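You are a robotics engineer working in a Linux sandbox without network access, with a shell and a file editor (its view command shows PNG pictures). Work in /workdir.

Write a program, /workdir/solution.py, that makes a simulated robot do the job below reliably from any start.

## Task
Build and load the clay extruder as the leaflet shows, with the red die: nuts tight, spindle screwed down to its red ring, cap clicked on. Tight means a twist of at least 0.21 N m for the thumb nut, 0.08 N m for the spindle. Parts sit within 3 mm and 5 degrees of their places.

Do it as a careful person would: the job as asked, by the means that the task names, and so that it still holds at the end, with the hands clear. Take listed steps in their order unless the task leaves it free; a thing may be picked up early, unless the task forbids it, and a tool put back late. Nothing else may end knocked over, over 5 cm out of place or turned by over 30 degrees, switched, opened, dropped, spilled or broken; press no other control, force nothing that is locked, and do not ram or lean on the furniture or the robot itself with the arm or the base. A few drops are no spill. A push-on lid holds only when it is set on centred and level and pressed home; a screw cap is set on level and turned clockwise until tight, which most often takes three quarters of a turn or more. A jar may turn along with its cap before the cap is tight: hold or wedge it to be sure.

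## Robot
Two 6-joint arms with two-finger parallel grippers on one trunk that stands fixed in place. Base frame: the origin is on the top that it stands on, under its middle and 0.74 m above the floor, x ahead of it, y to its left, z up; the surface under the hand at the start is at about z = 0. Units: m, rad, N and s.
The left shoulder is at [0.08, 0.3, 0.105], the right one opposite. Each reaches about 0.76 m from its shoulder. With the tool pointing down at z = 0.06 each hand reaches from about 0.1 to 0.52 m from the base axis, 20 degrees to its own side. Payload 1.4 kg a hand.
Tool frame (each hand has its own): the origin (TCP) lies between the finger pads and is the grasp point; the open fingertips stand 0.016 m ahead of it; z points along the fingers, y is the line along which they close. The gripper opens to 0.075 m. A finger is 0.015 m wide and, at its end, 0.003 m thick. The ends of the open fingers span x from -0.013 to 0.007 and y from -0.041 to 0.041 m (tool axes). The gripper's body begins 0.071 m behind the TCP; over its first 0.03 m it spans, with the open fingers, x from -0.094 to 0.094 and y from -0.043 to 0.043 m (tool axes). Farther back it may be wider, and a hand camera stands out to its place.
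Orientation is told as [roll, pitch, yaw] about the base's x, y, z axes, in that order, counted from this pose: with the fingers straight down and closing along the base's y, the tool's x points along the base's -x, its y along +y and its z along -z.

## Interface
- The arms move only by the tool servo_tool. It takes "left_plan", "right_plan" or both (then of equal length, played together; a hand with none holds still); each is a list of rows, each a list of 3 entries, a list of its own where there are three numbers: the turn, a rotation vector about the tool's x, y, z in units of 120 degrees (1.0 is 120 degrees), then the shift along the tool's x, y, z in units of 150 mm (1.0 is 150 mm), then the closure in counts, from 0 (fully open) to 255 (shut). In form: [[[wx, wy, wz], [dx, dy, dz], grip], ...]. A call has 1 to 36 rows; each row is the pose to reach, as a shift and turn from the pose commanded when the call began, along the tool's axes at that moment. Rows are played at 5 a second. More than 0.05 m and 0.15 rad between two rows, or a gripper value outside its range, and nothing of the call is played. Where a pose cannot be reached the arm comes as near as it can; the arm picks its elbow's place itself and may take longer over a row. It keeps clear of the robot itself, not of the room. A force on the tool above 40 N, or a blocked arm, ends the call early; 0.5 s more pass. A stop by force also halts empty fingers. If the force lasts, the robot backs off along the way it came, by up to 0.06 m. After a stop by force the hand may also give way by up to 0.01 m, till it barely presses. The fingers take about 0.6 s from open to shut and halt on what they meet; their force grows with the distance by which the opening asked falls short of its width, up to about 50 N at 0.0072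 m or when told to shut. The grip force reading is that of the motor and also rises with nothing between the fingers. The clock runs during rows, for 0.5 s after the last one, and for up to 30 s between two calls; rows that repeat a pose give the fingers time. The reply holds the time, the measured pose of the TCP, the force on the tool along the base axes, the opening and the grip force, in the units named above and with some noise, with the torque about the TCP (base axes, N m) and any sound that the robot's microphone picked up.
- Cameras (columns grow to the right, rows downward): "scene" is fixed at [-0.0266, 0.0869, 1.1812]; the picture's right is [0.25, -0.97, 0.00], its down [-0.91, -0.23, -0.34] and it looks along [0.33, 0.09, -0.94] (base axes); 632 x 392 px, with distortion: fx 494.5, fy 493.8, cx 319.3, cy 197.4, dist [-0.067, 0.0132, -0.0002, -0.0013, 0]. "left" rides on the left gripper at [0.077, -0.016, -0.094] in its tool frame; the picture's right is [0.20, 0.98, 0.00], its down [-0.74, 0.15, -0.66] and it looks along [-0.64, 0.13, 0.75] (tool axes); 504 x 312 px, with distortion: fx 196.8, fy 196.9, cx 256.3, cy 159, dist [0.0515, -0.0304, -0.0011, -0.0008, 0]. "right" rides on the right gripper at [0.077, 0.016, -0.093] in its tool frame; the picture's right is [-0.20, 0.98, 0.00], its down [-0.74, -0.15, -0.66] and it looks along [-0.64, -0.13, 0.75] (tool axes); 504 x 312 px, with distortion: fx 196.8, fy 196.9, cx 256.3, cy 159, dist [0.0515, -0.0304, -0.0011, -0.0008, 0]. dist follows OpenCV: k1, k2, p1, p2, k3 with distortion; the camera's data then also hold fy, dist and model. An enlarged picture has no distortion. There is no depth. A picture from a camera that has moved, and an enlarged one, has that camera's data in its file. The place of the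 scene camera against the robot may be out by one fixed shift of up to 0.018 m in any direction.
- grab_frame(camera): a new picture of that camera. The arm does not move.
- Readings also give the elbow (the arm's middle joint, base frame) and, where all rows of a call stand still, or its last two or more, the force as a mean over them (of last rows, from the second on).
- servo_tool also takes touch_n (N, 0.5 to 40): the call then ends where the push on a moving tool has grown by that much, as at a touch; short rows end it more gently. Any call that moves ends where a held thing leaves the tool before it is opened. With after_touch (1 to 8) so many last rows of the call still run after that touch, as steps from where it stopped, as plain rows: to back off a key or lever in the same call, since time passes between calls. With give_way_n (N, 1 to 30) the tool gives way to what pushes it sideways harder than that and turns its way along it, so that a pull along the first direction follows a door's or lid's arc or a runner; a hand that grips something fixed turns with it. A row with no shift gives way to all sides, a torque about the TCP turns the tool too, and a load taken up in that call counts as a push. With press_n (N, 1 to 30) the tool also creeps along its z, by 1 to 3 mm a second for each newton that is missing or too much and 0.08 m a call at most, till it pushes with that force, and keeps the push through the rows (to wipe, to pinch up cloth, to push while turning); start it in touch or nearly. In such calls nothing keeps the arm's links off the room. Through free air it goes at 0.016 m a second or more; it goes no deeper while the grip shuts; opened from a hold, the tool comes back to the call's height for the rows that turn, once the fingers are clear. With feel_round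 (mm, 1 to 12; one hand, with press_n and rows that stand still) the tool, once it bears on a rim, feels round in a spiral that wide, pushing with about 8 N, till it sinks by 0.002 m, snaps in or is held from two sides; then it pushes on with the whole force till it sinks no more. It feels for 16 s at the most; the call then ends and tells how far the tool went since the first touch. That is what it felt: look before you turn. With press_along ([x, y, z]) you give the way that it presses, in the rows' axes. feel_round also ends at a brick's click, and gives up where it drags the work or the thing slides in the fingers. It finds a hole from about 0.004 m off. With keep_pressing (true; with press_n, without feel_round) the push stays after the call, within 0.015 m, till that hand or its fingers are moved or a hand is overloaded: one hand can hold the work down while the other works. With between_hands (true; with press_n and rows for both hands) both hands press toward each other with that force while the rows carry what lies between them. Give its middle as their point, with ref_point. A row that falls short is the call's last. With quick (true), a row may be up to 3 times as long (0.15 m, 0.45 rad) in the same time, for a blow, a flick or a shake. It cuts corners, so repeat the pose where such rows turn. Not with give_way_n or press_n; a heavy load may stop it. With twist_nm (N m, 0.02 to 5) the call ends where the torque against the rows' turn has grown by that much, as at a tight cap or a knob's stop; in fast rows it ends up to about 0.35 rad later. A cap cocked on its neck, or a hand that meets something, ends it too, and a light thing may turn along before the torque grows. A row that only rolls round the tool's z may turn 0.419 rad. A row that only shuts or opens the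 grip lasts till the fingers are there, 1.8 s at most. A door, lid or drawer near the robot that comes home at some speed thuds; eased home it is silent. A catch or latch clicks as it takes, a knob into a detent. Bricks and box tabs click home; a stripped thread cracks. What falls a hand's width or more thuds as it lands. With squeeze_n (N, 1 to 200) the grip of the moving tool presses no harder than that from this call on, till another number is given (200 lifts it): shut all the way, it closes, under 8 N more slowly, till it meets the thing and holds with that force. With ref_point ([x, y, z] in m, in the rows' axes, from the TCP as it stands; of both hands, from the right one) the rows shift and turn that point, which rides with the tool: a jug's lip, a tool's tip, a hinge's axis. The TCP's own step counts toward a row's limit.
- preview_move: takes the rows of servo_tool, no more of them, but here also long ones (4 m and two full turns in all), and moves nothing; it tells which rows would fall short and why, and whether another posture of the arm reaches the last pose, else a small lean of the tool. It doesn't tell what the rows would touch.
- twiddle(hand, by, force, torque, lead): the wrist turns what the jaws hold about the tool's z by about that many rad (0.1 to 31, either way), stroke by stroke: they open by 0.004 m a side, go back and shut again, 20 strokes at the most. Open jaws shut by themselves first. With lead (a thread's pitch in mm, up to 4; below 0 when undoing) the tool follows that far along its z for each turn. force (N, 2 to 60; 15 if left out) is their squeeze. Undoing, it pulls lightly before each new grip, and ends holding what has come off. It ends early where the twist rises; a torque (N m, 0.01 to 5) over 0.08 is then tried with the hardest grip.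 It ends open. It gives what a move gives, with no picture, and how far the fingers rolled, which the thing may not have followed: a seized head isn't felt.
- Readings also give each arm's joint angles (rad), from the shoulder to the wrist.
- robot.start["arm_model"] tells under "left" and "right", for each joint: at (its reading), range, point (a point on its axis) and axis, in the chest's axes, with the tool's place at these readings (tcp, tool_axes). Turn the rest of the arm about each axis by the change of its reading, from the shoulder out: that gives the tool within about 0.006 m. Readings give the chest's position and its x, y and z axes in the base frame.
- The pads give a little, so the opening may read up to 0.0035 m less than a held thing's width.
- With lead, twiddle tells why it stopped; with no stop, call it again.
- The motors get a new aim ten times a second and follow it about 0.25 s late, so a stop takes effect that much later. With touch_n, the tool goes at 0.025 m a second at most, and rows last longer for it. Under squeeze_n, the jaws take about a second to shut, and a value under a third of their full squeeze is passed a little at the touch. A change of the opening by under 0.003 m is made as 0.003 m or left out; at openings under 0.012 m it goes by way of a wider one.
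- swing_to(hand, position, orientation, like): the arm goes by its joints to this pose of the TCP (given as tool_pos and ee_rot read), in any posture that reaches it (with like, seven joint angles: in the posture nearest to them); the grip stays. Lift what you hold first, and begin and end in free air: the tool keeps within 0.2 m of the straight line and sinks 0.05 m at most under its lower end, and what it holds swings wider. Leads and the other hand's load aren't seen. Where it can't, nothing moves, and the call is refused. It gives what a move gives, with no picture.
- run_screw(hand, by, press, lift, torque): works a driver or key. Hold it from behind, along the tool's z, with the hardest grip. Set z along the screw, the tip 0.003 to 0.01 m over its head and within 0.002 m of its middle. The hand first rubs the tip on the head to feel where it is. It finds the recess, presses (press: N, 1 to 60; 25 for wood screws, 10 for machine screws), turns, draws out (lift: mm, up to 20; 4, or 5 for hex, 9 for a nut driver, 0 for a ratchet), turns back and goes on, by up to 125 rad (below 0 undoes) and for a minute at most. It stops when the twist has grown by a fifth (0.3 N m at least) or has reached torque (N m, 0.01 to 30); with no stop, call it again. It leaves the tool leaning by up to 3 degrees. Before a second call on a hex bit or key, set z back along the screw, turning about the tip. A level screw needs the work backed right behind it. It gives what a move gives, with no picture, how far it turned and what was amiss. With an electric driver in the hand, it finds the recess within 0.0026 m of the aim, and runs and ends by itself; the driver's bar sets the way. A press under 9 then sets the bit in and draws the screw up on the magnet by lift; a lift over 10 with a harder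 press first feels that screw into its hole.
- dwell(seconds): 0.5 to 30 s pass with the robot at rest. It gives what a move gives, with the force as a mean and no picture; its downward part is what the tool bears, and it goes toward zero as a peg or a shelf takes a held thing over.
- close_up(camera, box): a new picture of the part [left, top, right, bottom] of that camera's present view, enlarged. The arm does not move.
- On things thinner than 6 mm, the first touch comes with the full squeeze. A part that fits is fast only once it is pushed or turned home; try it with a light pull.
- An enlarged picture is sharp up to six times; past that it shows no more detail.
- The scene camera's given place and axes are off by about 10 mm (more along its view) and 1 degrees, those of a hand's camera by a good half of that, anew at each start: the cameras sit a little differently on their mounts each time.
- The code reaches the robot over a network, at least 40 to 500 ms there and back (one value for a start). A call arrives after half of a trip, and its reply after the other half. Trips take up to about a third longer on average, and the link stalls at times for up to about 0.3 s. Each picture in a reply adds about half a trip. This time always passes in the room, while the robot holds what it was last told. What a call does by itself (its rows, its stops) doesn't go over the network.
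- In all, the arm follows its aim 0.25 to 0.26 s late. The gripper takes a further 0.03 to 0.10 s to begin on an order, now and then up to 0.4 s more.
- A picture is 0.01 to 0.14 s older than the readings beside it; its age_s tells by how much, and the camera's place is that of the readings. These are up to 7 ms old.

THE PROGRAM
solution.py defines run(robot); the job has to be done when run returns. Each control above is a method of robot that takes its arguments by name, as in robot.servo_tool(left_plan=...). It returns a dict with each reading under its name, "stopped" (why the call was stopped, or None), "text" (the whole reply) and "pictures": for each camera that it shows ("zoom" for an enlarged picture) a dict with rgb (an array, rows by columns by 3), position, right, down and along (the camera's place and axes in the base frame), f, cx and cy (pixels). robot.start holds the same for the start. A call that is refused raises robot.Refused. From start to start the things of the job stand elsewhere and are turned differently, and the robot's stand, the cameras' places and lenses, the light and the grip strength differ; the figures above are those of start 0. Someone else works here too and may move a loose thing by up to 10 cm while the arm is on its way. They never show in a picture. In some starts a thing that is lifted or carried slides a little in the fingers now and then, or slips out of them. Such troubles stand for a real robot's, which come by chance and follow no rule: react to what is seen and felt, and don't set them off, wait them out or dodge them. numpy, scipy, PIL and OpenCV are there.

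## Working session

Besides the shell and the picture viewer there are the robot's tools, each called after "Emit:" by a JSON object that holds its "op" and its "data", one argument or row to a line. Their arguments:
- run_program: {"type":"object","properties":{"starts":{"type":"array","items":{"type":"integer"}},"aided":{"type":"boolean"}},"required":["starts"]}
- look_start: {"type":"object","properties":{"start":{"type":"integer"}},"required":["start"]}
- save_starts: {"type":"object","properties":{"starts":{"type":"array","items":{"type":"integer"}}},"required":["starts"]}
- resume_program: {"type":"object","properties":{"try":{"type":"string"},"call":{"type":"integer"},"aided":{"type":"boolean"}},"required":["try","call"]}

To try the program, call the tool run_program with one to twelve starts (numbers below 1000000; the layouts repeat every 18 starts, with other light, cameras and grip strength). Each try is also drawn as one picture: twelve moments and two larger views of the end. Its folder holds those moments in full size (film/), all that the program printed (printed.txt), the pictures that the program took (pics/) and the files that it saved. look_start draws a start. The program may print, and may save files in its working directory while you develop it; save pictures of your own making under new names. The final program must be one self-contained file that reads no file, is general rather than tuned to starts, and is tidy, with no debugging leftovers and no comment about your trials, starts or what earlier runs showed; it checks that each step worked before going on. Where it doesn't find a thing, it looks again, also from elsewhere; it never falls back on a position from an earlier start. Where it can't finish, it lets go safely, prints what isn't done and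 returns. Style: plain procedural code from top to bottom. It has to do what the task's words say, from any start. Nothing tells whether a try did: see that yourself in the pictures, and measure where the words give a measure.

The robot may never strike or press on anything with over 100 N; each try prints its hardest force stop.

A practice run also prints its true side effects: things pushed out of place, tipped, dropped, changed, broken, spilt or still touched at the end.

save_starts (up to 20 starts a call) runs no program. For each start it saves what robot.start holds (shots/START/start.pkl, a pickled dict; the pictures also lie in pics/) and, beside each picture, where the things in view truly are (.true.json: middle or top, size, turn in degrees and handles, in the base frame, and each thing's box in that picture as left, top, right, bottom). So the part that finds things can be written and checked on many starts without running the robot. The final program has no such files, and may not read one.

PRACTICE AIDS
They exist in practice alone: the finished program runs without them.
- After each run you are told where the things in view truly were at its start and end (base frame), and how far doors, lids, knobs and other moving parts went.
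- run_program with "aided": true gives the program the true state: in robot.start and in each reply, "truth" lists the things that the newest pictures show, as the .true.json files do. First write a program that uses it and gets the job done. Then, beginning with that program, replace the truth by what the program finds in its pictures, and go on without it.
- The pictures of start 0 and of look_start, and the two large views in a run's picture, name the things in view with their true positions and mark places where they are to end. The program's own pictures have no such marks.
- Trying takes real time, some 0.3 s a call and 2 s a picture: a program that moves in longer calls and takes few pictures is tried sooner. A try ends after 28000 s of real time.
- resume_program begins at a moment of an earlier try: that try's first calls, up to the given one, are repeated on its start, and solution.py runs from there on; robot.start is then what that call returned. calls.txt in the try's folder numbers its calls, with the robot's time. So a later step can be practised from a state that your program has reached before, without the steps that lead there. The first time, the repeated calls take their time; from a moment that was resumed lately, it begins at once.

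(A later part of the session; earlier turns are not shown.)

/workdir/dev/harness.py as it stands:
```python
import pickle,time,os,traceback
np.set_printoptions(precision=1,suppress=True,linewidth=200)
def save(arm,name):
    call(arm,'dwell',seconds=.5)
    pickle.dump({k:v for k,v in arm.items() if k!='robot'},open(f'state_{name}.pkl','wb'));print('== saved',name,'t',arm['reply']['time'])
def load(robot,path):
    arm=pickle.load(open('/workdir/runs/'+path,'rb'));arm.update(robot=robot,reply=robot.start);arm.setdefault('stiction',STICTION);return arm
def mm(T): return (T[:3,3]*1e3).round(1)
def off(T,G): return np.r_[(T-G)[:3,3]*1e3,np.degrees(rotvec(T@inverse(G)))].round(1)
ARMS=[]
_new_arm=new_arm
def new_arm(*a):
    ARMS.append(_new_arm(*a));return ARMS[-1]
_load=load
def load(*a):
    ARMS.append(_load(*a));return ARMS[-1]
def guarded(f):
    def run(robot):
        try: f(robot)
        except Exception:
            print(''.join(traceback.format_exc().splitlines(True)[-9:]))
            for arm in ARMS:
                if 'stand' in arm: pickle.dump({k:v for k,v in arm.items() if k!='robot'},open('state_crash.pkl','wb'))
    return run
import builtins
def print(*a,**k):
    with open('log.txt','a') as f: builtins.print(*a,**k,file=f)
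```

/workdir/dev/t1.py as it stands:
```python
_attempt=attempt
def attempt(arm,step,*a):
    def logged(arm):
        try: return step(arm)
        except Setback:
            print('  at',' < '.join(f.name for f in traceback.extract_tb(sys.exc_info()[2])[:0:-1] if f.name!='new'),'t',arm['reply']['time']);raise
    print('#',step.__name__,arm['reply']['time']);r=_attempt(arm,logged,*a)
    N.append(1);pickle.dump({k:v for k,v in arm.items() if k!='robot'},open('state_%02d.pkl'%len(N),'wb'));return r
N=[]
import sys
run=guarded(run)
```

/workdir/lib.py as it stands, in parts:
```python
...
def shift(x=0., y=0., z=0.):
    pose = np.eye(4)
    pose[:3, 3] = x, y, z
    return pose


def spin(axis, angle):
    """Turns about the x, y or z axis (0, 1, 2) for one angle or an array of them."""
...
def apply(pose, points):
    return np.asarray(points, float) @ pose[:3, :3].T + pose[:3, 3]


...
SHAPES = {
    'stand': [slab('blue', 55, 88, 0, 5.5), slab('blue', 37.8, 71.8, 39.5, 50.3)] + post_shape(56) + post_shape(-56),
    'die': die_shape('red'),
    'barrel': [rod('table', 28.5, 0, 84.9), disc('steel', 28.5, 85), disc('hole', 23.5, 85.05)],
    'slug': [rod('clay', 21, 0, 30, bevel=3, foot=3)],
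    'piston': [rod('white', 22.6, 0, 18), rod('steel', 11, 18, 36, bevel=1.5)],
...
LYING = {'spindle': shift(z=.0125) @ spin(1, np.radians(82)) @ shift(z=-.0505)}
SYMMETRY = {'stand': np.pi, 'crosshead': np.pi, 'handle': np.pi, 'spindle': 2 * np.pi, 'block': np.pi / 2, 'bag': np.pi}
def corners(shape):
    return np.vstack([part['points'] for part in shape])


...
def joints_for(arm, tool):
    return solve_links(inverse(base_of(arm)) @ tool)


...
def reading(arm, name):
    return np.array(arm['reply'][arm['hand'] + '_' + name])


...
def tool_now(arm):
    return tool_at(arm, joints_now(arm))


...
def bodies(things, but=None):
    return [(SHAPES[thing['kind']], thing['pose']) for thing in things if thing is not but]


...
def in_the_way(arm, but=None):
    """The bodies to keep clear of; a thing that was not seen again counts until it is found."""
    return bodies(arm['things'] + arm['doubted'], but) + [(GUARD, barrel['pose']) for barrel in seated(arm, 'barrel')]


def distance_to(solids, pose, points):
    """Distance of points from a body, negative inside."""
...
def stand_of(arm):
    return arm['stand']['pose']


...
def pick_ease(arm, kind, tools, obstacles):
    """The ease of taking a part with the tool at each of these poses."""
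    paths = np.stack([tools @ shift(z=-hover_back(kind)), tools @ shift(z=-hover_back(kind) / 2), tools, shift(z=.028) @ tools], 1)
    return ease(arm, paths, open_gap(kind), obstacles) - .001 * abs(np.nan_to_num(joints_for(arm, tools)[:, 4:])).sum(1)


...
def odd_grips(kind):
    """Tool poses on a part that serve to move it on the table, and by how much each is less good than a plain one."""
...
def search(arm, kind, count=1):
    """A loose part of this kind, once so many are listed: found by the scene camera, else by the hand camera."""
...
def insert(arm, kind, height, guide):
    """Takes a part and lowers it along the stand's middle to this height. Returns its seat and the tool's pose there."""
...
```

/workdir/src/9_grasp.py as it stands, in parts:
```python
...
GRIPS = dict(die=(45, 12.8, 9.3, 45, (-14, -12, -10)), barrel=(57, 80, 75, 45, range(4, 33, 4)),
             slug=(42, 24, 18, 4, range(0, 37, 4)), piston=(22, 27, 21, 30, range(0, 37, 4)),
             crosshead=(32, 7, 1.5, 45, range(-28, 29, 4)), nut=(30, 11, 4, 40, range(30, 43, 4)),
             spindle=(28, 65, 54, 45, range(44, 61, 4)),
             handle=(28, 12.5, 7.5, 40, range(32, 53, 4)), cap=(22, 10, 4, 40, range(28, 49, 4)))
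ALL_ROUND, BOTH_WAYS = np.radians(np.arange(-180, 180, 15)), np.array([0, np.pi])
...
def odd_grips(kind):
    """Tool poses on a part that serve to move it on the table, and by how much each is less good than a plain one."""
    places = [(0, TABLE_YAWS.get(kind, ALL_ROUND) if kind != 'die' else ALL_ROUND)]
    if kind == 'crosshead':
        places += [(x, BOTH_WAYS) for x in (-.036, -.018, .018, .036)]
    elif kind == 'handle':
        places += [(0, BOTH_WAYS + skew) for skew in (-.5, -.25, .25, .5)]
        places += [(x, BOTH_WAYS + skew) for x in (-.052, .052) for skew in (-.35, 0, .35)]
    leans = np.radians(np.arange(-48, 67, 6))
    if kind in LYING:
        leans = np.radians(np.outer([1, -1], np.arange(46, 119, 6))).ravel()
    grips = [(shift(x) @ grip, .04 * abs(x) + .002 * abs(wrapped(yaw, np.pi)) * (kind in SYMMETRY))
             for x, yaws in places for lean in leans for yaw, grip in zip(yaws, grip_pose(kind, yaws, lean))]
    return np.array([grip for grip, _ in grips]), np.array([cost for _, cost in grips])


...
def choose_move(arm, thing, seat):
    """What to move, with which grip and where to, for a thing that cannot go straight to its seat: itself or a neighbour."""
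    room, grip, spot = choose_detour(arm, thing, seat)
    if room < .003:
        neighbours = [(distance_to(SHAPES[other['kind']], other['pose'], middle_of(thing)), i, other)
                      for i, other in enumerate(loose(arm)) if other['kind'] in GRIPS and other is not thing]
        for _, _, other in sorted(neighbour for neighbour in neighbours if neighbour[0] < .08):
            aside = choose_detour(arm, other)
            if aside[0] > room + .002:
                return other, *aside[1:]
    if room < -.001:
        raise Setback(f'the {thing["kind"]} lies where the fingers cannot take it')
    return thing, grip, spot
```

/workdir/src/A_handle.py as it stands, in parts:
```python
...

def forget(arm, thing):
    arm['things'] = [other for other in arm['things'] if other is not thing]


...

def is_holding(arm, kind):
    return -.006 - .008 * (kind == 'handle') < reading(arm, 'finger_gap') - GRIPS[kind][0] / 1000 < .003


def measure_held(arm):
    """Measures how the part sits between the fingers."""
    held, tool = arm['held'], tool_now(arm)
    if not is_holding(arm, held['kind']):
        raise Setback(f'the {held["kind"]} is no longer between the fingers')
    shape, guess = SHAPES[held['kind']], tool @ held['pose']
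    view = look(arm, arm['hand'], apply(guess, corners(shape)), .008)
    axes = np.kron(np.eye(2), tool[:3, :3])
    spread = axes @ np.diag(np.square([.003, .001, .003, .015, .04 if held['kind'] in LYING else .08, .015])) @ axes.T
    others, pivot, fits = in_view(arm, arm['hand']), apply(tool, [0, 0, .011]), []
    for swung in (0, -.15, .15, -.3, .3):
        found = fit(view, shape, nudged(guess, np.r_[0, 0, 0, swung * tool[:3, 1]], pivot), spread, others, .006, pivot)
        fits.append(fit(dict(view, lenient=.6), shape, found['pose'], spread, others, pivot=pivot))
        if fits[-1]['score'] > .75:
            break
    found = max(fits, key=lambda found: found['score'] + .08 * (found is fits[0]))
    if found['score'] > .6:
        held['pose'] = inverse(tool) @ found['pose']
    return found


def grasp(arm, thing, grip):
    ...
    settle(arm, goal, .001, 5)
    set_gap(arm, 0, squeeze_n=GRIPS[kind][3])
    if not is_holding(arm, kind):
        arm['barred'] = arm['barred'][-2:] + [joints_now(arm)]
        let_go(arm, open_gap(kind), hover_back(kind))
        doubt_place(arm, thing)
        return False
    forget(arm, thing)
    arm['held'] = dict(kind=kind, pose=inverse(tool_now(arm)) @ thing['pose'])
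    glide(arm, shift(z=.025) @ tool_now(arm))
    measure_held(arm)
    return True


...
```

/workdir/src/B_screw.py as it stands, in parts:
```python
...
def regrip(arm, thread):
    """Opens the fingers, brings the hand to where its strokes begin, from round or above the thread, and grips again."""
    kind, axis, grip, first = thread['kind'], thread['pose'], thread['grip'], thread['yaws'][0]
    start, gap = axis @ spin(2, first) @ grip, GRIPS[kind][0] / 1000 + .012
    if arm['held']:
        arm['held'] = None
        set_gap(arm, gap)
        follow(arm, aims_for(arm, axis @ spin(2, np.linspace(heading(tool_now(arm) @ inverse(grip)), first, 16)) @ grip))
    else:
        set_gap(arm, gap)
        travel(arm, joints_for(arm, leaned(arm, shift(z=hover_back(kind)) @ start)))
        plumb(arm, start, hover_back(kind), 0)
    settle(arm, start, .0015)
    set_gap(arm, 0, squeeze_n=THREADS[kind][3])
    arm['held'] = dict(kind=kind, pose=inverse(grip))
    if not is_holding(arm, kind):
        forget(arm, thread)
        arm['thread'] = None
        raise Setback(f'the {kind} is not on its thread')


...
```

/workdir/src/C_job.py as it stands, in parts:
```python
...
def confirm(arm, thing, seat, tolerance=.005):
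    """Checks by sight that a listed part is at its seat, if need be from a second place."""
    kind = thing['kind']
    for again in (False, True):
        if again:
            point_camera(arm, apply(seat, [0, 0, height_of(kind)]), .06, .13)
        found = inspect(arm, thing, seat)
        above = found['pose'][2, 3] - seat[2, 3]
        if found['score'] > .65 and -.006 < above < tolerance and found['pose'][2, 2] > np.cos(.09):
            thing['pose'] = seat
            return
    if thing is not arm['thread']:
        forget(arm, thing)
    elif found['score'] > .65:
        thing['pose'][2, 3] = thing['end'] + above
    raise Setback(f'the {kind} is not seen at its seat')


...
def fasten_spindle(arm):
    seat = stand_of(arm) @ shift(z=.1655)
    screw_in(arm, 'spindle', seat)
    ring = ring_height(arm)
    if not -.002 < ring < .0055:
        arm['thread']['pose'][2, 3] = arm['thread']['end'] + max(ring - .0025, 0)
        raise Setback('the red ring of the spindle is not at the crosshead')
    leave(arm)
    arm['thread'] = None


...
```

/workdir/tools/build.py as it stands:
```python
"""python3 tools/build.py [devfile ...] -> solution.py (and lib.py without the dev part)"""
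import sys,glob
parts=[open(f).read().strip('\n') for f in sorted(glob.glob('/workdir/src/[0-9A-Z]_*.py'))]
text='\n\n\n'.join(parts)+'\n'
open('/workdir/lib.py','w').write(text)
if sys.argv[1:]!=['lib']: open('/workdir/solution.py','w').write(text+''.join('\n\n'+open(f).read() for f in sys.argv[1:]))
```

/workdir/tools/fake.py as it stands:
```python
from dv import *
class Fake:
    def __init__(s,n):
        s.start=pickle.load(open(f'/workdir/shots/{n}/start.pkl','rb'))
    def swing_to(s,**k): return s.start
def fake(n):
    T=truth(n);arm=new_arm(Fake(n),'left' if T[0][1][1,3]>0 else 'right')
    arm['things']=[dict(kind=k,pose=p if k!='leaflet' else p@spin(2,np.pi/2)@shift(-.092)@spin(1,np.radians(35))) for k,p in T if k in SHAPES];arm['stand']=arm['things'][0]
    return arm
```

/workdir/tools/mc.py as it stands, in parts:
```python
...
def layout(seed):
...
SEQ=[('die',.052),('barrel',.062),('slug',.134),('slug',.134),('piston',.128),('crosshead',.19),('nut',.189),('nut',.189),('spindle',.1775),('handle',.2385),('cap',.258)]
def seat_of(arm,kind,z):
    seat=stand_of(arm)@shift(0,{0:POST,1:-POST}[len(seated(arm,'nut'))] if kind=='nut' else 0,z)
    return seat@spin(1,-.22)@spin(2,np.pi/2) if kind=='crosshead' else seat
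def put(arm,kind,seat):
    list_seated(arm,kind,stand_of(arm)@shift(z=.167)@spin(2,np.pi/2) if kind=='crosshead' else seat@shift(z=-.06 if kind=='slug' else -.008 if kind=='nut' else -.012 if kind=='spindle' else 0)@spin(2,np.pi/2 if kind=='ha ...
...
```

```bash
cd /workdir && cat > tools/map.py <<'E'
"""map.py START kinds... : worst pick ease (mm) over yaws round the stand, at the step where the kind is needed"""
import sys;sys.path.insert(0,'tools')
from mc import *
arm=layout(int(sys.argv[1]));arm['errors']['offset']*=0
arm['things']=[t for t in arm['things'] if t['kind'] in('stand','leaflet')];y0=stand_of(arm)[1,3];done=set()
for kind,z in SEQ:
    seat=seat_of(arm,kind,z)
    if kind in sys.argv[2:] and kind not in done:
        done.add(kind);grips,_=odd_grips(kind);print(kind,len(grips),'y0',y0,'columns dy -.16..0.16')
        for x in np.arange(.54,.19,-.03):
            row=[]
            for dy in np.arange(-.16,.161,.04):
                worst=99
                for yaw in np.arange(0,SYMMETRY.get(kind,.1),np.pi/4):
                    p=shift(x,y0+dy)@spin(2,yaw)@LYING.get(kind,np.eye(4));pts=apply(p,corners(SHAPES[kind][3:4] if kind=='spindle' else SHAPES[kind]))*[1,1,0]+[0,0,.004]
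                    if distance_to(SHAPES['stand'],stand_of(arm),pts).min()<(.02 if kind=='spindle' else .004): continue
                    worst=min(worst,pick_ease(arm,kind,p@grips,in_the_way(arm)).max()*1e3)
                row.append('   .' if worst==99 else '%4.0f'%worst)
            print('%.2f'%x,''.join(row),flush=True)
    put(arm,kind,seat)
E
(timeout 550 python3 tools/map.py 0 spindle > /tmp/o1 2>&1 &) ; timeout 550 python3 tools/map.py 0 die barrel slug piston nut cap crosshead handle; cat /tmp/o1
```

```text
die 480 y0 0.30000000000000004 columns dy -.16..0.16
0.54   12  12  12  12  11   9   5   8   9
0.51   12  12  12  12  12  12  12  12  12
0.48   12  12  12  12  12  12  12  12  12
0.45   12  12  12  12  12  12  12  12  12
0.42   12  12   .   .   .   .   .  11  12
0.39   12  11   .   .   .   .   .   .  12
0.36   12  11   .   .   .   .   .   .  12
0.33   12  11   .   .   .   .   .   .  12
0.30   12  11   .   .   .   .   .  11  12
0.27   12  12  12  12  12  11  12  12  12
0.24   12  12  12  11  12  12  12  12  12
0.21   12  12  12  12  12  12  12  12  12
barrel 480 y0 0.30000000000000004 columns dy -.16..0.16
0.54   12  12  12  12  12  12  12  12  12
0.51   12  12  12  12  12  12  12  12  12
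0.48   12  12  12  12  12  12  12  12  12
0.45   12  12  12  12  12  12  12  12  12
0.42   12   .   .   .   .   .   .   .  12
0.39   12   .   .   .   .   .   .   .  12
0.36   12   .   .   .   .   .   .   .  12
0.33   12   .   .   .   .   .   .   .  12
0.30   12   .   .   .   .   .   .   .  12
0.27   12  12  12  12  12  12  12  12  12
0.24   12  12  12  12  12  12  12  12  12
0.21   12  12  12  12  12  12  12  12  12
slug 480 y0 0.30000000000000004 columns dy -.16..0.16
0.54   12  12  12  12  12  10   9  11  11
0.51   12  12  12  12  12  12  12  12  12
0.48   12  12  12  11  11  11  11  12  12
0.45   12  12  12  11  11  11  11  12  12
0.42   12  12   .   .   .   .   .  12  12
0.39   12  12   .   .   .   .   .  12  12
0.36   12  12   .   .   .   .   .  12  12
0.33   12  12   .   .   .   .   .  12  12
0.30   12  12   .   .   .   .   .  12  12
0.27   12  12  12  11  11  11  12  12  12
0.24   12  12  12  12  12  12  12  12  12
0.21   12  12  12  12  12  12  12  12  12
piston 480 y0 0.30000000000000004 columns dy -.16..0.16
0.54   12  12  12  12  12   9  11  12  11
0.51   12  12  12  12  12  12  12  12  12
0.48   12  12  12  11  11  11  11  12  12
0.45   12  12  12  11  11  11  11  12  12
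0.42   12  12   .   .   .   .   .  12  12
0.39   12  12   .   .   .   .   .  12  12
0.36   12  12   .   .   .   .   .  12  12
0.33   12  12   .   .   .   .   .  12  12
0.30   12  12   .   .   .   .   .  12  12
0.27   12  12  12  11  11  11  12  12  12
0.24   12  12  12  12  12  12  12  12  12
0.21   12  12  12  12  12  12  12  12  12
crosshead 200 y0 0.30000000000000004 columns dy -.16..0.16
0.54    8   8   8   8   3   3  -2  -4  -5
0.51    9   8   8   8   5   7   6   6   6
0.48    9   8   8   8   8   8   8   8   9
0.45    9   9   8   7   7   7   8   9   9
0.42    9   9   .   .   .   .   .   9   9
0.39    9   8   .   .   .   .   .   8   9
0.36    9   5   .   .   .   .   .   5   9
0.33    8   9   .   .   .   .   .   8   8
0.30    8   9   .   .   .   .   .   9   8
0.27    8   9   9   7   7   7   9   9   8
0.24    8   9   9   9   8   9   9   9   8
0.21    8   9   9   9  -1  -0   9   9   8
nut 480 y0 0.30000000000000004 columns dy -.16..0.16
0.54   12  12  12  12  11   4   1   2   3
0.51   12  12  12  12  12  11  12  12  12
0.48   12  12  12  11  12  11  11  12  12
0.45   12  12  12  11  11  11  11  12  12
0.42   12  11   .   .   .   .   .  11  12
0.39   12  10   .   .   .   .   .  11  12
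0.36   12  10   .   .   .   .   .  11  12
0.33   12  11   .   .   .   .   .  11  12
0.30   12  11   .   .   .   .   .  11  12
0.27   12  12  12  11  11  11  12  12  12
0.24   12  12  12  11  11  11  12  12  12
0.21   12  12  12  12  12  12  12  12  12
handle 440 y0 0.30000000000000004 columns dy -.16..0.16
0.54   11  11  11  11  11   8  -1  -2  -2
0.51   11  11  11  11  11  11  11  11  11
0.48   11  11  11  11  11  11  11  11  11
0.45   11  11  11  11  11  11  11  11  11
0.42   11  11   .   .   .   .   .  11  11
0.39   11  12   .   .   .   .   .  12  11
0.36   11  10   .   .   .   .   .  10  11
0.33   11  12   .   .   .   .   .  12  11
0.30   11  12   .   .   .   .   .  12  11
0.27   11  12  11  11  11  11  11  12  11
0.24   11  11  11  11  11  11  11  11  11
0.21   11  11  11  11  11  11  11  11  11
cap 480 y0 0.30000000000000004 columns dy -.16..0.16
0.54   12  12  12  12  11   1   1   2   4
0.51   12  12  12  12  12  11  12  12  12
0.48   12  12  12  11  12  11  11  12  12
0.45   12  12  12  11  11  11  11  12  12
0.42   12  12   .   .   .   .   .  12  12
0.39   12  10   .   .   .   .   .  11  12
0.36   12  12   .   .   .   .   .  12  12
0.33   12  12   .   .   .   .   .  12  12
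0.30   12  12   .   .   .   .   .  12  12
0.27   12  12  12  11  11  11  12  12  12
0.24   12  12  12  11  11  11  12  12  12
0.21   12  12  12  12  12  12  12  12  12
spindle 260 y0 0.30000000000000004 columns dy -.16..0.16
0.54   10   8   8   8  -1  -7  -6  -5  -6
0.51   10  10   9   6   2   0   6   6   5
0.48    9   5  -1   4  -9  -6   5   9  11
0.45   10   5  -2  -2  -8  -7   6   2   6
0.42    9   8   .   .   .   .   .   4   6
0.39    7   7   .   .   .   .   .   7   9
0.36    7   8   .   .   .   .   .   8   7
0.33   10  10   .   .   .   .   .   8   9
0.30   10  10   .   .   .   .   .  10  10
0.27   11  10   9   8  -1   5   9  10  11
0.24   11  10  10   6  -0   0  10  10  11
0.21   11  11  11   6  -9  -3   9  11  11
```

```bash
cd /workdir && sed -n '/# fasten_nut 453/,/# seat_handle/p' runs/050_start22/log.txt | cut -c1-420; grep "inspect\|guide" runs/050_start22/log.txt | cut -c1-120; python3 - <<'E'
import pickle,glob,numpy as np
np.set_printoptions(precision=1,suppress=True,linewidth=200)
for f in sorted(glob.glob('/workdir/runs/050_*/state_01.pkl')):
    a=pickle.load(open(f,'rb'));e=a['errors']
    print(f.split('/')[-2][4:],a['hand'][0],a['stand']['pose'][:2,3]*1e3,'off',e['offset']*1e3,'mount',e['mount']*1e3,'base',e['base'][2:5]*1e3,'sag',e['sag']*1e3)
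E
```

```text
# fasten_nut 453.4
  not seen block kept
  held 472 nut gap 28.6 fit 0.92/132 [-1.7 -0.2 11.7] lean 30.8 side -0.4 
  grasp 460 nut True lean 30 [ 507.1 -439.3   -3. ] at -0 yaw -0  gap 28.6
  held 476 nut gap 28.6 fit 0.79/129 [-1.7 -0.2 11.7] lean 30.8 side -0.4 
  held 478 nut gap 28.6 fit 0.90/131 [-1.6 -0.2 11.6] lean 30.9 side -0.5 
  lower nut n=19 sight [-4.8  3.5  5.8] [ 0.3  0.7 11.6] >5 [ 0.1 -0.7  7.1] >-2 [-0.3  0.7  6.9] >-4 [-0.2  0.2  6.7] >11 [-0.3 -1.  11.1] >5 [-1.6 -1.   6.9] >-2 [-2.1  0.4  6.7] >-4 [-1.9 -1.2  6.9] >11 [ 1.4  2.2 11.4] >5 [0.2 1.4 6.7] >-2 [-0.1  1.7  6.5] >-4 [-0.1  2.2  6.5] >11 [ 2.1 -0.4  9.7] >5 [1.6 0.6 6.7] >-2 [1.2 0.5 6.4] >-4 [1.5 0.1 6.4] >11 [-0.7  1.1 10.5] >5 [-1.7  1.4  6.8] >-2 [-2.1  1.2  6.6] >-
  at lower < lower < start_thread < screw_in < fasten_nut t 724.2
Setback: the nut does not go in.
  laid [195.1 -46.   20.1]
  not seen yellow die kept
  held 761 nut gap 27.0 fit 0.91/142 [ 5.5 -0.5 11.4] lean 30.4 side 0.9 
  grasp 740 nut True lean 30 [199.8 -42.4  -0.9] at -0 yaw -0  gap 27.0
  held 767 nut gap 27.0 fit 0.85/135 [ 6.  -0.4 10.5] lean 31.3 side 0.8 
  held 768 nut gap 27.0 fit 0.82/127 [ 5.8 -0.4 10.8] lean 31.0 side 0.9 
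  lower nut n=14 sight [ 4.  -1.9 -2.2] [ 1.6 -0.3  8.6] >5 [0.3 0.9 7. ] >-2 [-0.2  0.8  6.7] >-4 [-0.   0.9  6.5] >11 [-0.6 -0.4 11.5] >5 [-2.3  0.6  7. ] >-2 [-2.3 -0.7  6.8] >-4 [-2.4 -0.3  6.6] >11 [ 4.7  1.8 15.1] >5 [1.2 1.3 6.8] >-2 [0.7 1.2 6.6] >-4 [0.5 2.3 6.5] >11 [ 1.9  0.3 10.6] >5 [0.1 0.5 6.9] >-2 [-0.1 -0.8  6.6] >-4 [ 0.1 -1.   6.5] >11 [0.2 0.8 9.9] >5 [-1.3  1.4  6.9] >-2 [-1.5  0.3  6.6] >-4 [ 3.
112 111 112 111 111 71! 111 111 111 111 111 111 111 111 111 111 112 111 111 110 53~ 65~ 57~ 51~ [True 0.70 0]   inspect nut [ 3.9  0.2 -0.7 -0.7  0.5 -0. ] 0.96/102 []
# fasten_nut 1426.3
  not seen spindle kept
  held 1455 nut gap 27.3 fit 0.97/117 [-0.  -0.1 11.1] lean 31.1 side 0.1 
  grasp 1434 nut True lean 30 [ 199.6 -661.3   -1.6] at -0 yaw -75  gap 27.3
  held 1463 nut gap 27.3 fit 0.94/117 [ 0.  -0.1 11.1] lean 31.1 side 0.1 
  held 1464 nut gap 27.3 fit 0.93/115 [-0.1 -0.1 11.2] lean 31.0 side 0.1 
  lower nut n=7 sight [ 3.1 -1.8 -1.5] [ 1.2  0.6 10.3] >5 [-0.   0.6  7.3] >-2 [-0.  1.  7.] >-4 [0.2 1.  6.8] >11 [ 0.7 -1.  11.5] >5 [-0.3 -0.7  7.2] >-2 [-0.5 -0.   6.9] >-4 [-0.2  0.5  6.8] >11 [ 2.1  1.9 10.4] >5 [1.6 3.1 7.2] >-2 [1.5 3.1 6.9] >-4 [1.7 3.4 6.9] >11 [ 2.2  0.3 10.9] >5 [1.3 0.2 6.9] >-2 [1.1 1.  6.7] >-4 [1.6 2.1 6.5] >11 [-0.4  1.7 11.5] >5 [-0.8  2.2  7.2] >-2 [-1.   2.6  6.9] >-4 [ 3.5  0.7 
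115 115 116 116 116 115 115 115 115 115 115 115 115 116 115 116 116 116 116 82! 93~ 118~ [True 0.71 0]   inspect nut [ 3.7  0.7 -0.9 -0.6  0.2 -0. ] 0.89/96 []
# fasten_spindle 1916.4
  not seen handle kept
  held 1943 spindle gap 27.0 fit 0.86/146 [-0.6 -0.4  6.4] lean 53.6 side -0.6 
  grasp 1923 spindle True lean 52 [ 155.6 -596.5    2.5] at 4 yaw -0  gap 27.0
  held 1950 spindle gap 27.0 fit 0.86/142 [-1.1 -0.5  7.3] lean 54.2 side -0.7 
  held 1952 spindle gap 27.0 fit 0.87/146 [-1.1 -0.5  7.5] lean 54.5 side -0.7 
  guide crosshead [ 2.  -0.3  0.4] 0.85/60
  lower spindle n=1 sight [ 3.  -0.4 -0.9] [0.8 0.5 7.2] >-2 [ 2.2  2.  -0.9  0.5  0.   0.3] [ 1.8 -1.3  0.3]
112 111 112 112 112 112 112 112 111 112 112 112 112 112 112 112 112 112 112 112 112 112 108! 112 [True 0.63 2]   guide crosshead [ 2.   1.4 -0.1] 0.98/90
  ring 4.0 []
# seat_handle 2352.6
  guide stand [ 0.4 -0.1 -1.3] 0.75/252
  inspect die [ 3.8 -0.9 -0.4 -0.1 -0.4 -0. ] 0.99/128 []
  guide stand [ 2.  -0.4  0. ] 0.56/91
  inspect barrel [ 2.2 -0.7 -1.1 -0.3  0.2 -0. ] 0.96/170 []
  guide stand [ 2.  -1.1 -1.4] 0.74/170
  guide stand [ 2.  -0.8 -0.9] 0.72/157
  guide stand [ 2.  -1.  -0.3] 0.56/110
  guide stand [ 2.  -0.5 -0. ] 0.98/47
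  inspect crosshead [ 2.4 -1.4 -0.6 -0.4 -0.2 -0.5] 0.96/86 []
112 111 112 111 111 71! 111 111 111 111 111 111 111 111 111 111 112 111 111 110 53~ 65~ 57~ 51~ [True 0.70 0]   inspect 
115 115 116 116 116 115 115 115 115 115 115 115 115 116 115 116 116 116 116 82! 93~ 118~ [True 0.71 0]   inspect nut [ 3
  guide crosshead [ 2.  -0.3  0.4] 0.85/60
112 111 112 112 112 112 112 112 111 112 112 112 112 112 112 112 112 112 112 112 112 112 108! 112 [True 0.63 2]   guide c
  guide crosshead [ 2.  -0.5  0.8] 0.86/12
  inspect handle [2.8 0.2 0.5 0.6 0.7 0.1] 0.98/122 []
  inspect handle [ 0.8 -1.8  1.8 -0.5  2.8 -2.4] 0.79/122 []
  guide crosshead [ 2.  -1.7  0.8] 0.98/51
  inspect cap [ 3.8 -0.5  0.2 -0.1  1.5  0. ] 0.93/85 []
start18 l [355.4 297. ] off [  0.    7.6  -1.    9.6 -31.3 -32.5] mount [ 0.3 -5.5  5.1 -3.2 -7.3 -6. ] base [ -0.4   1.  -21.5] sag [ 0.8  1.9  5.7 12.9]
start19 r [ 348.6 -202.1] off [  0.   -2.5  -4.9  41.1 -10.8  28.8] mount [-4.8 -7.2 -7.3 -6.7 -0.3 -4.1] base [ -1.2  -0.1 -10. ] sag [ 1.   3.2  5.6 12.6]
start20 l [366.1 302. ] off [ -0.    6.9  -4.  -36.9  10.4  -5.2] mount [ 2.  -2.2  1.7 -5.6  4.2  7.4] base [  2.8  -2.3 -17.6] sag [ 1.4  2.3  8.1 11.8]
start22 r [ 369.4 -298.7] off [ -0.   13.2  -4.4 -53.7   0.6 -18.6] mount [ -1.4   1.5   7.3 -11.1  -2.7  -0.4] base [  3.4  -0.5 -22.6] sag [ 1.8  2.5 10.6  7.5]
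start24 l [371.7 308.6] off [  0.    0.3   4.6 -64.7  47.3 -29.4] mount [-2.9 -3.8  9.4 -5.   6.6 -0.7] base [  1.9  -2.6 -22.4] sag [1.7 1.5 7.5 2.5]
start25 l [345.7 300.3] off [ 0.   0.9 -6.1 59.1 11.2 19.9] mount [ -3.4   0.3 -14.6  -3.8  13.6   7.9] base [ -3.2  -1.6 -17.7] sag [ 1.2  1.7  5.6 19.6]
start26 l [345.8 251.5] off [ -0.   -0.6  -3.7  49.2   1.2 -13.3] mount [ 5.3  3.8 -9.9 -5.  -3.6 -2.7] base [ -1.2   6.2 -14.9] sag [ 1.4  3.1  7.4 11.1]
start27 r [ 345.9 -202.7] off [ -0.    8.8  -6.5  50.8 -24.3 -11.7] mount [ 1.7  6.8 -3.6  1.7  3.8  7.2] base [ -0.6   0.8 -18. ] sag [ 0.8  3.4  6.8 11.2]
start28 r [ 358.5 -188.2] off [  0.    9.7   5.6 -34.5  62.4 -46.5] mount [-2.   5.7 -0.8  4.6 -0.7  1.1] base [  5.   -2.8 -24. ] sag [ 1.8  3.6 11.4 17. ]
start29 l [363.2 302.9] off [ -0.   -1.4 -11.7 -12.7  12.7  -5.8] mount [ -5.7  -2.8 -10.3   3.3  -3.4  -0. ] base [ -1.2   0.7 -11.9] sag [ 1.   1.6  5.  15.3]
start32 l [357.7 301.8] off [-0.   2.6 -6.   1.8 15.1 13.8] mount [ 4.3 -1.2 -7.6 -4.7  2.9 -6.4] base [ -0.7  -1.3 -13.4] sag [ 0.5  2.2  5.7 11.5]
start35 l [362.1 302.8] off [ -0.    5.7 -11.7 -11.   14.2 -12.9] mount [-0.5 -6.   8.7  6.2  3.9  6.2] base [ -1.4   2.3 -18.4] sag [1.7 2.2 5.3 8.8]
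```

```bash
cd /workdir && cat > /tmp/a.py <<'E'
import re,glob,numpy as np
np.set_printoptions(precision=1,suppress=True,linewidth=200,formatter=dict(float=lambda x:'%4.1f'%x))
def vec(s): return np.array([float(x) for x in re.findall(r'-?\d+\.?\d*',s)])
R=[]
for f in sorted(glob.glob('runs/0[45][0678]_*/log.txt')):
    I={};N=[];S=[];g=np.zeros(3)
    for l in open(f):
        m=re.search(r'inspect (\w+) \[(.*?)\] ([\d.]+)',l)
        if m and float(m[3])>.7: I.setdefault(m[1],[]).append(vec(m[2])[:2])
        m=re.search(r'guide \w+ \[(.*?)\]',l)
        if m: g=vec(m[1])
        if l.startswith('#'): g=np.zeros(3)
        if l.startswith('  lower nut') or l.startswith('  lower spindle'):
            v=vec(re.findall(r'\[(.*?)\]',l)[-2]);n=re.search(r'n=(\d+)',l)
            if v[2]<2: (N if 'nut' in l[:12] else S).append((v[:2]+g[:2],n and int(n[1])))
    if len(N)>=2 and all(k in I for k in('die','barrel','crosshead','nut')):
        print(f[5:-8].ljust(12),*[I[k][-1] for k in('die','barrel','crosshead')],'| nut seen',*I['nut'][:2],'| went',*[f'{a}{n}' for a,n in N],'| sp',*[f'{a}{n}' for a,n in S])
        if S: R.append(np.r_[[I[k][-1] for k in('die','barrel','crosshead')],[I['nut'][0],I['nut'][-1],N[0][0],N[-1][0],S[-1][0]]])
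R=np.array(R)
print(R.mean(0).T,R.std(0).T)
np.set_printoptions(precision=2,formatter=None)
print(np.corrcoef(R[:,:,0].T));print(np.corrcoef(R[:,:,1].T))
E
python3 /tmp/a.py
```

```text
046_start0   [ 0.5 -0.9] [ 0.9 -0.7] [ 1.2 -0.5] | nut seen [ 0.4 -0.3] [ 0.5  0.2] | went [ 0.8  0.2]2 [ 1.0 -0.2]1 | sp [ 1.2  0.2]1
046_start1   [-0.2  0.2] [ 0.1 -0.3] [ 1.2  0.5] | nut seen [ 0.6  0.4] [ 0.3  0.9] | went [ 1.0  0.5]3 [ 1.1  0.8]1 | sp [ 0.8  1.1]1
046_start2   [-1.2  0.5] [-0.6  0.9] [ 0.9 -0.8] | nut seen [-0.9  0.3] [ 1.5  1.2] | went [-0.8  1.6]1 [-0.2  1.3]3 | sp
046_start3   [-0.1  0.2] [-0.8  0.4] [ 0.5  0.2] | nut seen [ 0.3  0.7] [-0.1  0.0] | went [ 0.2  0.5]1 [ 0.5  0.6]1 | sp [-0.6  0.1]1
046_start4   [ 0.5  0.0] [ 1.0  0.1] [ 3.8  0.2] | nut seen [ 2.5  1.5] [ 2.7  0.8] | went [ 1.8  2.0]1 [ 2.3  1.1]3 | sp [ 4.0  1.5]1
046_start6   [ 0.0  1.2] [ 1.5  0.1] [ 1.3 -1.2] | nut seen [ 2.7 -1.3] [ 2.4 -3.6] | went [ 1.8  1.6]7 [ 2.8 -0.4]3 | sp [ 3.7  1.2]1
046_start7   [-0.8  0.3] [-1.0  0.5] [ 0.3  0.1] | nut seen [ 0.8  0.9] [-0.4  0.3] | went [-0.6  0.3]1 [ 0.1  0.7]3 | sp [ 0.7  0.1]1
046_start8   [ 1.0  0.5] [-0.7  0.6] [ 3.0 -1.3] | nut seen [ 1.2  0.6] [ 0.5 -0.5] | went [ 0.9  2.2]3 [ 1.2  0.8]3 | sp [ 1.4  1.1]1
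047_start10  [ 0.0  0.9] [ 0.4 -0.4] [ 2.0  1.4] | nut seen [ 1.2  0.1] [ 0.8 -0.1] | went [ 1.3  1.2]2 [ 1.7  0.3]1 | sp [ 0.3 -0.2]1
047_start11  [-1.2 -0.0] [ 0.5 -0.4] [ 1.1  0.5] | nut seen [ 1.3 -0.2] [ 0.3 -0.4] | went [ 0.5  1.4]2 [ 0.7  0.5]3 | sp [ 0.9  0.8]1
047_start12  [-0.1 -0.4] [-1.1 -0.4] [ 1.4  1.5] | nut seen [-0.4  0.7] [ 0.0  0.9] | went [-0.6  1.7]1 [ 0.2  1.2]5 | sp [ 1.3  0.8]1
047_start14  [-0.6 -0.9] [ 0.2 -1.4] [ 0.6  0.7] | nut seen [ 0.2 -0.5] [ 0.1 -0.2] | went [ 0.3  0.5]19 [ 0.4  0.0]1 [ 1.1  1.8]3 | sp [ 1.6  1.4]1
047_start15  [ 0.8 -0.0] [-0.6 -1.0] [ 0.9  0.8] | nut seen [ 0.7  2.2] [ 0.8  0.3] | went [ 1.3  1.8]8 [ 1.8  1.2]1 | sp [ 1.7  1.4]1
047_start16  [-0.6  0.1] [ 0.9 -0.2] [-1.6 -0.4] | nut seen [ 0.3  0.2] [ 0.4  0.3] | went [ 0.5  1.3]3 [ 0.8  1.0]1 | sp [-0.8  0.1]1
047_start2   [-0.2  0.3] [-0.6 -0.2] [ 0.5 -2.4] | nut seen [-0.0  0.4] [ 0.4 -0.3] | went [ 0.2  0.9]4 [ 1.1  1.4]3 | sp [ 1.5  2.6]1
047_start3   [ 0.3 -0.5] [-0.3 -0.7] [ 0.3  0.6] | nut seen [ 0.1 -0.1] [ 0.7  0.1] | went [ 0.5  0.3]1 [ 0.4  0.4]1 | sp [ 1.0  0.2]1
047_start5   [ 0.1 -0.3] [-0.5 -0.6] [ 2.7  0.2] | nut seen [ 2.4  0.2] [ 1.5 -0.6] | went [ 1.8  1.0]1 [ 1.9  1.1]1 | sp [ 3.0  1.6]1
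047_start9   [-1.0 -0.6] [-0.4  1.1] [ 1.1  0.7] | nut seen [-0.6  1.1] [-0.3  0.8] | went [-0.4  1.0]1 [-0.1  0.1]1 | sp [ 1.0  0.9]1
048_start12  [ 0.4  1.3] [ 0.1  0.6] [ 1.2  1.1] | nut seen [ 0.4  0.6] [-0.3  0.2] | went [ 0.3  1.7]1 [ 0.9  0.9]1 | sp [ 1.4  0.9]2
048_start13  [-1.1 -0.1] [ 0.3  0.5] [-0.1 -0.5] | nut seen [ 0.8  0.5] [ 0.9  0.3] | went [ 0.2  1.1]1 [ 1.0  1.7]1 | sp [ 0.7  0.9]2
048_start15  [-0.5  0.9] [ 0.2  0.4] [ 1.7  0.8] | nut seen [ 1.5  0.2] [ 0.9  0.3] | went [ 0.3  2.7]3 [ 1.4  1.5]1 | sp [ 1.9  2.1]1
048_start16  [-0.7 -0.4] [ 0.7 -0.1] [-1.1  0.7] | nut seen [ 0.7 -1.1] [-0.2  0.4] | went [ 0.4  0.8]1 [ 0.9  1.0]1 | sp [ 1.0  1.5]2
048_start17  [-0.8  0.1] [ 0.2  0.1] [-0.2 -0.2] | nut seen [ 0.8 -1.1] [ 0.4 -0.4] | went [ 0.1  0.0]1 [ 0.8  0.9]1 | sp
048_start3   [-0.4 -0.1] [-0.3  0.6] [ 0.4  0.3] | nut seen [ 0.0 -0.1] [-0.2 -0.1] | went [ 0.0  0.5]1 [ 0.5  0.8]1 | sp [ 1.4  0.5]1
048_start5   [-0.3 -0.9] [-0.6 -0.7] [ 1.4  1.3] | nut seen [ 0.4  0.9] [ 1.2  0.1] | went [ 0.3  2.5]1 [ 1.4  1.1]1 | sp [-0.1  1.1]1
050_start18  [-1.1 -0.8] [-1.2 -0.4] [ 0.1 -1.3] | nut seen [ 0.0  0.5] [-0.6 -0.8] | went [ 0.2  0.2]1 [ 0.2 -0.2]1 | sp [ 0.0  0.2]2
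050_start19  [-0.4  0.5] [ 0.1  0.3] [ 1.6  0.4] | nut seen [ 1.0  0.4] [ 0.9 -0.3] | went [ 1.1 -0.1]2 [ 1.2  0.5]1 | sp [ 2.3  1.6]1
050_start20  [ 0.2  0.0] [-0.9  0.1] [ 1.5 -1.3] | nut seen [ 1.2  0.9] [ 1.5 -0.4] | went [ 1.5  1.9]3 [ 2.1  0.3]4 | sp [ 2.4  1.5]1
050_start22  [ 3.8 -0.9] [ 2.2 -0.7] [ 2.4 -1.4] | nut seen [ 3.9  0.2] [ 3.7  0.7] | went [ 3.8  2.3]14 [ 3.5  0.7]7 | sp [ 4.2  1.7]1
050_start24  [ 1.6  1.3] [ 0.6  0.2] [ 1.8 -0.2] | nut seen [ 1.9 -0.5] [ 1.5 -0.7] | went [ 1.4  1.2]1 [ 1.3  0.3]4 | sp [ 2.1  1.8]1
050_start25  [-0.6  0.9] [-0.9  1.3] [ 0.1  1.0] | nut seen [-0.3  1.3] [-0.1  0.1] | went [-0.4  1.0]1 [ 0.1  0.8]1 | sp [ 0.6  1.2]1
050_start26  [-1.1  0.1] [-1.3 -0.6] [ 1.6 -0.4] | nut seen [ 0.8 -0.3] [ 0.9 -0.2] | went [ 0.9  0.6]1 [ 1.2  0.1]1 | sp [ 2.0  0.1]1
050_start27  [ 0.3  0.7] [ 0.2  0.0] [ 0.9  0.3] | nut seen [ 0.4  0.3] [ 0.8  0.6] | went [ 0.9  1.2]1 [ 1.5  1.2]1 | sp [ 1.8  2.0]1
050_start28  [ 1.1  0.7] [-0.5 -1.9] [ 3.4 -1.2] | nut seen [ 1.7  0.1] [ 1.6 -0.8] | went [ 2.0  1.4]10 [ 2.2 -0.6]8 | sp [ 2.9  0.7]4
050_start32  [-0.1  0.0] [-0.2 -0.3] [ 0.6  0.8] | nut seen [ 0.4 -0.2] [ 0.3  0.2] | went [ 0.5  0.0]1 [ 0.6  0.9]1 | sp [ 1.5  1.6]1
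050_start35  [ 0.4  0.2] [-0.9 -0.3] [ 0.3 -1.0] | nut seen [ 1.3 -0.4] [ 1.5  0.5] | went [ 1.1  1.2]1 [ 1.8  1.1]1 | sp
[[-0.0 -0.1  1.1  0.9  0.7  0.7  1.2  1.5]
 [ 0.1 -0.1  0.1  0.3 -0.0  1.1  0.7  1.0]] [[ 0.9  0.8  1.1  1.0  0.9  0.9  0.8  1.2]
 [ 0.6  0.7  0.9  0.7  0.8  0.7  0.6  0.7]]
[[1.   0.45 0.52 0.62 0.68 0.76 0.66 0.56]
 [0.45 1.   0.07 0.6  0.57 0.56 0.56 0.4 ]
 [0.52 0.07 1.   0.6  0.61 0.59 0.58 0.67]
 [0.62 0.6  0.6  1.   0.87 0.87 0.86 0.75]
 [0.68 0.57 0.61 0.87 1.   0.88 0.91 0.77]
 [0.76 0.56 0.59 0.87 0.88 1.   0.92 0.72]
 [0.66 0.56 0.58 0.86 0.91 0.92 1.   0.75]
 [0.56 0.4  0.67 0.75 0.77 0.72 0.75 1.  ]]
[[ 1.    0.38  0.   -0.06 -0.35  0.17 -0.12  0.16]
 [ 0.38  1.    0.11  0.23  0.08  0.01  0.12  0.06]
 [ 0.    0.11  1.    0.17  0.43 -0.03  0.32 -0.15]
 [-0.06  0.23  0.17  1.    0.48  0.28  0.25  0.03]
 [-0.35  0.08  0.43  0.48  1.    0.01  0.49  0.  ]
 [ 0.17  0.01 -0.03  0.28  0.01  1.    0.22  0.33]
 [-0.12  0.12  0.32  0.25  0.49  0.22  1.    0.45]
 [ 0.16  0.06 -0.15  0.03  0.    0.33  0.45  1.  ]]
```

```bash
cd /workdir && grep -n "is_holding" src/*.py dev/*.py | cut -c1-150; python3 - <<'E'
import sys;sys.path.insert(0,'tools');from sub import sub
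sub('src/A_handle.py','''def is_holding(arm, kind):
    return -.006 - .008 * (kind == 'handle') < reading(arm, 'finger_gap') - GRIPS[kind][0] / 1000 < .003
''','''def is_holding(arm):
    """Whether the fingers' gap suits the held part; the handle's knobs and the faces of the spindle's collar are narrower."""
    kind, by_faces = arm['held']['kind'], abs(arm['held']['pose'][1, 2]) > .7
    return -.006 - .008 * (kind == 'handle') < reading(arm, 'finger_gap') - GRIPS[kind][0] / 1000 + .014 * by_faces < .003
''')
sub('src/A_handle.py',"if not is_holding(arm, held['kind']):","if not is_holding(arm):")
sub('src/A_handle.py','''    if not is_holding(arm, kind):
        arm['barred']''','''    arm['held'] = dict(kind=kind, pose=inverse(tool_now(arm)) @ thing['pose'])
    if not is_holding(arm):
        arm['barred']''')
sub('src/A_handle.py','''    forget(arm, thing)
    arm['held'] = dict(kind=kind, pose=inverse(tool_now(arm)) @ thing['pose'])
''','''    forget(arm, thing)
''')
sub('src/B_screw.py',"if not is_holding(arm, kind):","if not is_holding(arm):")
sub('src/C_job.py',"is_holding(arm, held['kind']):","is_holding(arm):")
sub('src/9_grasp.py','''    return np.array([grip for grip, _ in grips]), np.array([cost for _, cost in grips])
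''','''    if kind == 'spindle':  # by the faces of its collar, beside the shaft
        grips += [(shift(z=.065) @ spin(2, lean) @ spin(1, np.pi / 2) @ spin(2, yaw) @ shift(z=-.0235), .005)
                  for lean in np.radians(np.arange(-54, 55, 6)) for yaw in BOTH_WAYS + np.pi / 2]
    return np.array([grip for grip, _ in grips]), np.array([cost for _, cost in grips])
''')
sub('src/9_grasp.py',"if room < -.001:","if room < -.003:")
sub('src/C_job.py',"< ring < .0055:","< ring < .0068:")
sub('src/C_job.py','''    """Checks by sight that a listed part is at its seat, if need be from a second place."""
''','''    """Checks by sight that a listed part is at its seat, if need be from a second place.

    The arm's sag is least known in its reach ahead, so the whole stand is moved part of the way to where the part is seen.
    """
''')
sub('src/C_job.py','''            thing['pose'] = seat
            return
''','''            thing['pose'], ahead = seat, np.clip(found['pose'][0, 3] - seat[0, 3], -.004, .004)
            for other in arm['things']:
                if other.get('seated') or other is arm['stand']:
                    other['pose'] = shift(.35 * ahead) @ other['pose']
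            return
''')
E
python3 tools/build.py lib; timeout 550 python3 tools/map.py 0 spindle
```

```text
src/A_handle.py:93:def is_holding(arm, kind):
src/A_handle.py:100:    if not is_holding(arm, held['kind']):
src/A_handle.py:138:    if not is_holding(arm, kind):
src/B_screw.py:58:    if not is_holding(arm, kind):
src/C_job.py:189:    elif held and is_holding(arm, held['kind']):
spindle 298 y0 0.30000000000000004 columns dy -.16..0.16
0.54   11  11  11  11   7  -5  -5  -3  -6
0.51   11  11  11   6   2   0   6  11  11
0.48   10  10   9   4  -8  -5   5  10  11
0.45   10  11   9   9   9   9   9  11  10
0.42   10  11   .   .   .   .   .  11  10
0.39   11  10   .   .   .   .   .  10  11
0.36   11  10   .   .   .   .   .   8  11
0.33   11  11   .   .   .   .   .  11  11
0.30   11  11   .   .   .   .   .  11  11
0.27   11  11  10  10   8   8  11  11  11
0.24   11  11  11  11  11  11  11  11  11
0.21   11  11  11  11  11  11  11  11  11
```

```bash
cd /workdir && cat > /tmp/a.py <<'E'
import sys;sys.path.insert(0,'tools')
from mc import *
arm=layout(0);arm['errors']['offset']*=0
arm['things']=[t for t in arm['things'] if t['kind'] in('stand','leaflet')];y0=stand_of(arm)[1,3]
print([t['pose'][:3,3] for t in arm['things']])
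for kind,z in SEQ[:8]: put(arm,kind,seat_of(arm,kind,z))
kind='spindle';grips,_=odd_grips(kind)
for x,dy in((.48,0),(.48,.04),(.51,0),(.51,.04),(.455,0)):
  for yaw in np.arange(0,2*np.pi,np.pi/4):
    p=shift(x,y0+dy)@spin(2,yaw)@LYING[kind];e=pick_ease(arm,kind,p@grips,in_the_way(arm));i=e.argmax()
    if e[i]<.003:
        T=p@grips[i];why=[(t['kind'],round(1e3*pick_ease(arm,kind,T[None],bodies([t]))[0])) for t in arm['things']]
        print(x,dy,round(np.degrees(yaw)),round(e[i]*1e3),i,joints_for(arm,T),[w for w in why if w[1]<4][:4],'face',round(e[260:].max()*1e3))
E
python3 /tmp/a.py
```

```text
[array([0.36, 0.3 , 0.  ]), array([0.55, 0.54, 0.  ])]
0.48 0 180 -8 278 [0.1  0.74 1.22 1.34 0.02 1.47] [('stand', -8), ('leaflet', -8), ('die', -8), ('barrel', -8)] face -8
0.48 0.04 180 -5 273 [-0.14  0.76  1.26  1.31  0.29 -1.43] [('stand', -5), ('leaflet', -5), ('die', -5), ('barrel', -5)] face -5
0.51 0 180 2 188 [-0.11  0.8   1.17  1.1   0.28  0.04] [('crosshead', 2)] face -27
0.51 0.04 180 0 187 [ 0.14  0.81  1.14  1.12 -0.15 -0.11] [('crosshead', 0)] face -20
0.455 0 180 1 278 [0.11 0.63 1.39 1.27 0.02 1.46] [('stand', 1), ('leaflet', 1), ('die', 1), ('barrel', 1)] face 1
```

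```bash
cd /workdir && python3 - <<'E'
import sys;sys.path.insert(0,'tools');from sub import sub
sub('src/9_grasp.py','''        grips += [(shift(z=.065) @ spin(2, lean) @ spin(1, np.pi / 2) @ spin(2, yaw) @ shift(z=-.0235), .005)
                  for lean in np.radians(np.arange(-54, 55, 6)) for yaw in BOTH_WAYS + np.pi / 2]
''','''        grips += [(shift(z=.065) @ spin(1, tilt) @ spin(2, lean) @ spin(1, np.pi / 2) @ spin(2, yaw) @ shift(z=-.0235), .005)
                  for tilt in (0, .14) for lean in np.radians(np.arange(-54, 55, 9)) for yaw in BOTH_WAYS + np.pi / 2]
''')
E
python3 tools/build.py lib; python3 /tmp/a.py; (timeout 560 python3 tools/mc.py 100 130 > /tmp/o1 2>&1 &) ; timeout 560 python3 tools/mc.py 130 160 | grep "tight\|FAIL\|LOOP"; sleep 5;  grep "tight\|FAIL\|LOOP" /tmp/o1; wc -l /tmp/o1
```

```text
[array([0.36, 0.3 , 0.  ]), array([0.55, 0.54, 0.  ])]
120 -0.20 tight crosshead(525 -235 r484) 3 10
26 /tmp/o1
```

```bash
cd /workdir; python3 tools/build.py dev/harness.py dev/log.py dev/t1.py && python3 -c "import ast;ast.parse(open('solution.py').read())"
```

```text
(no output)
```

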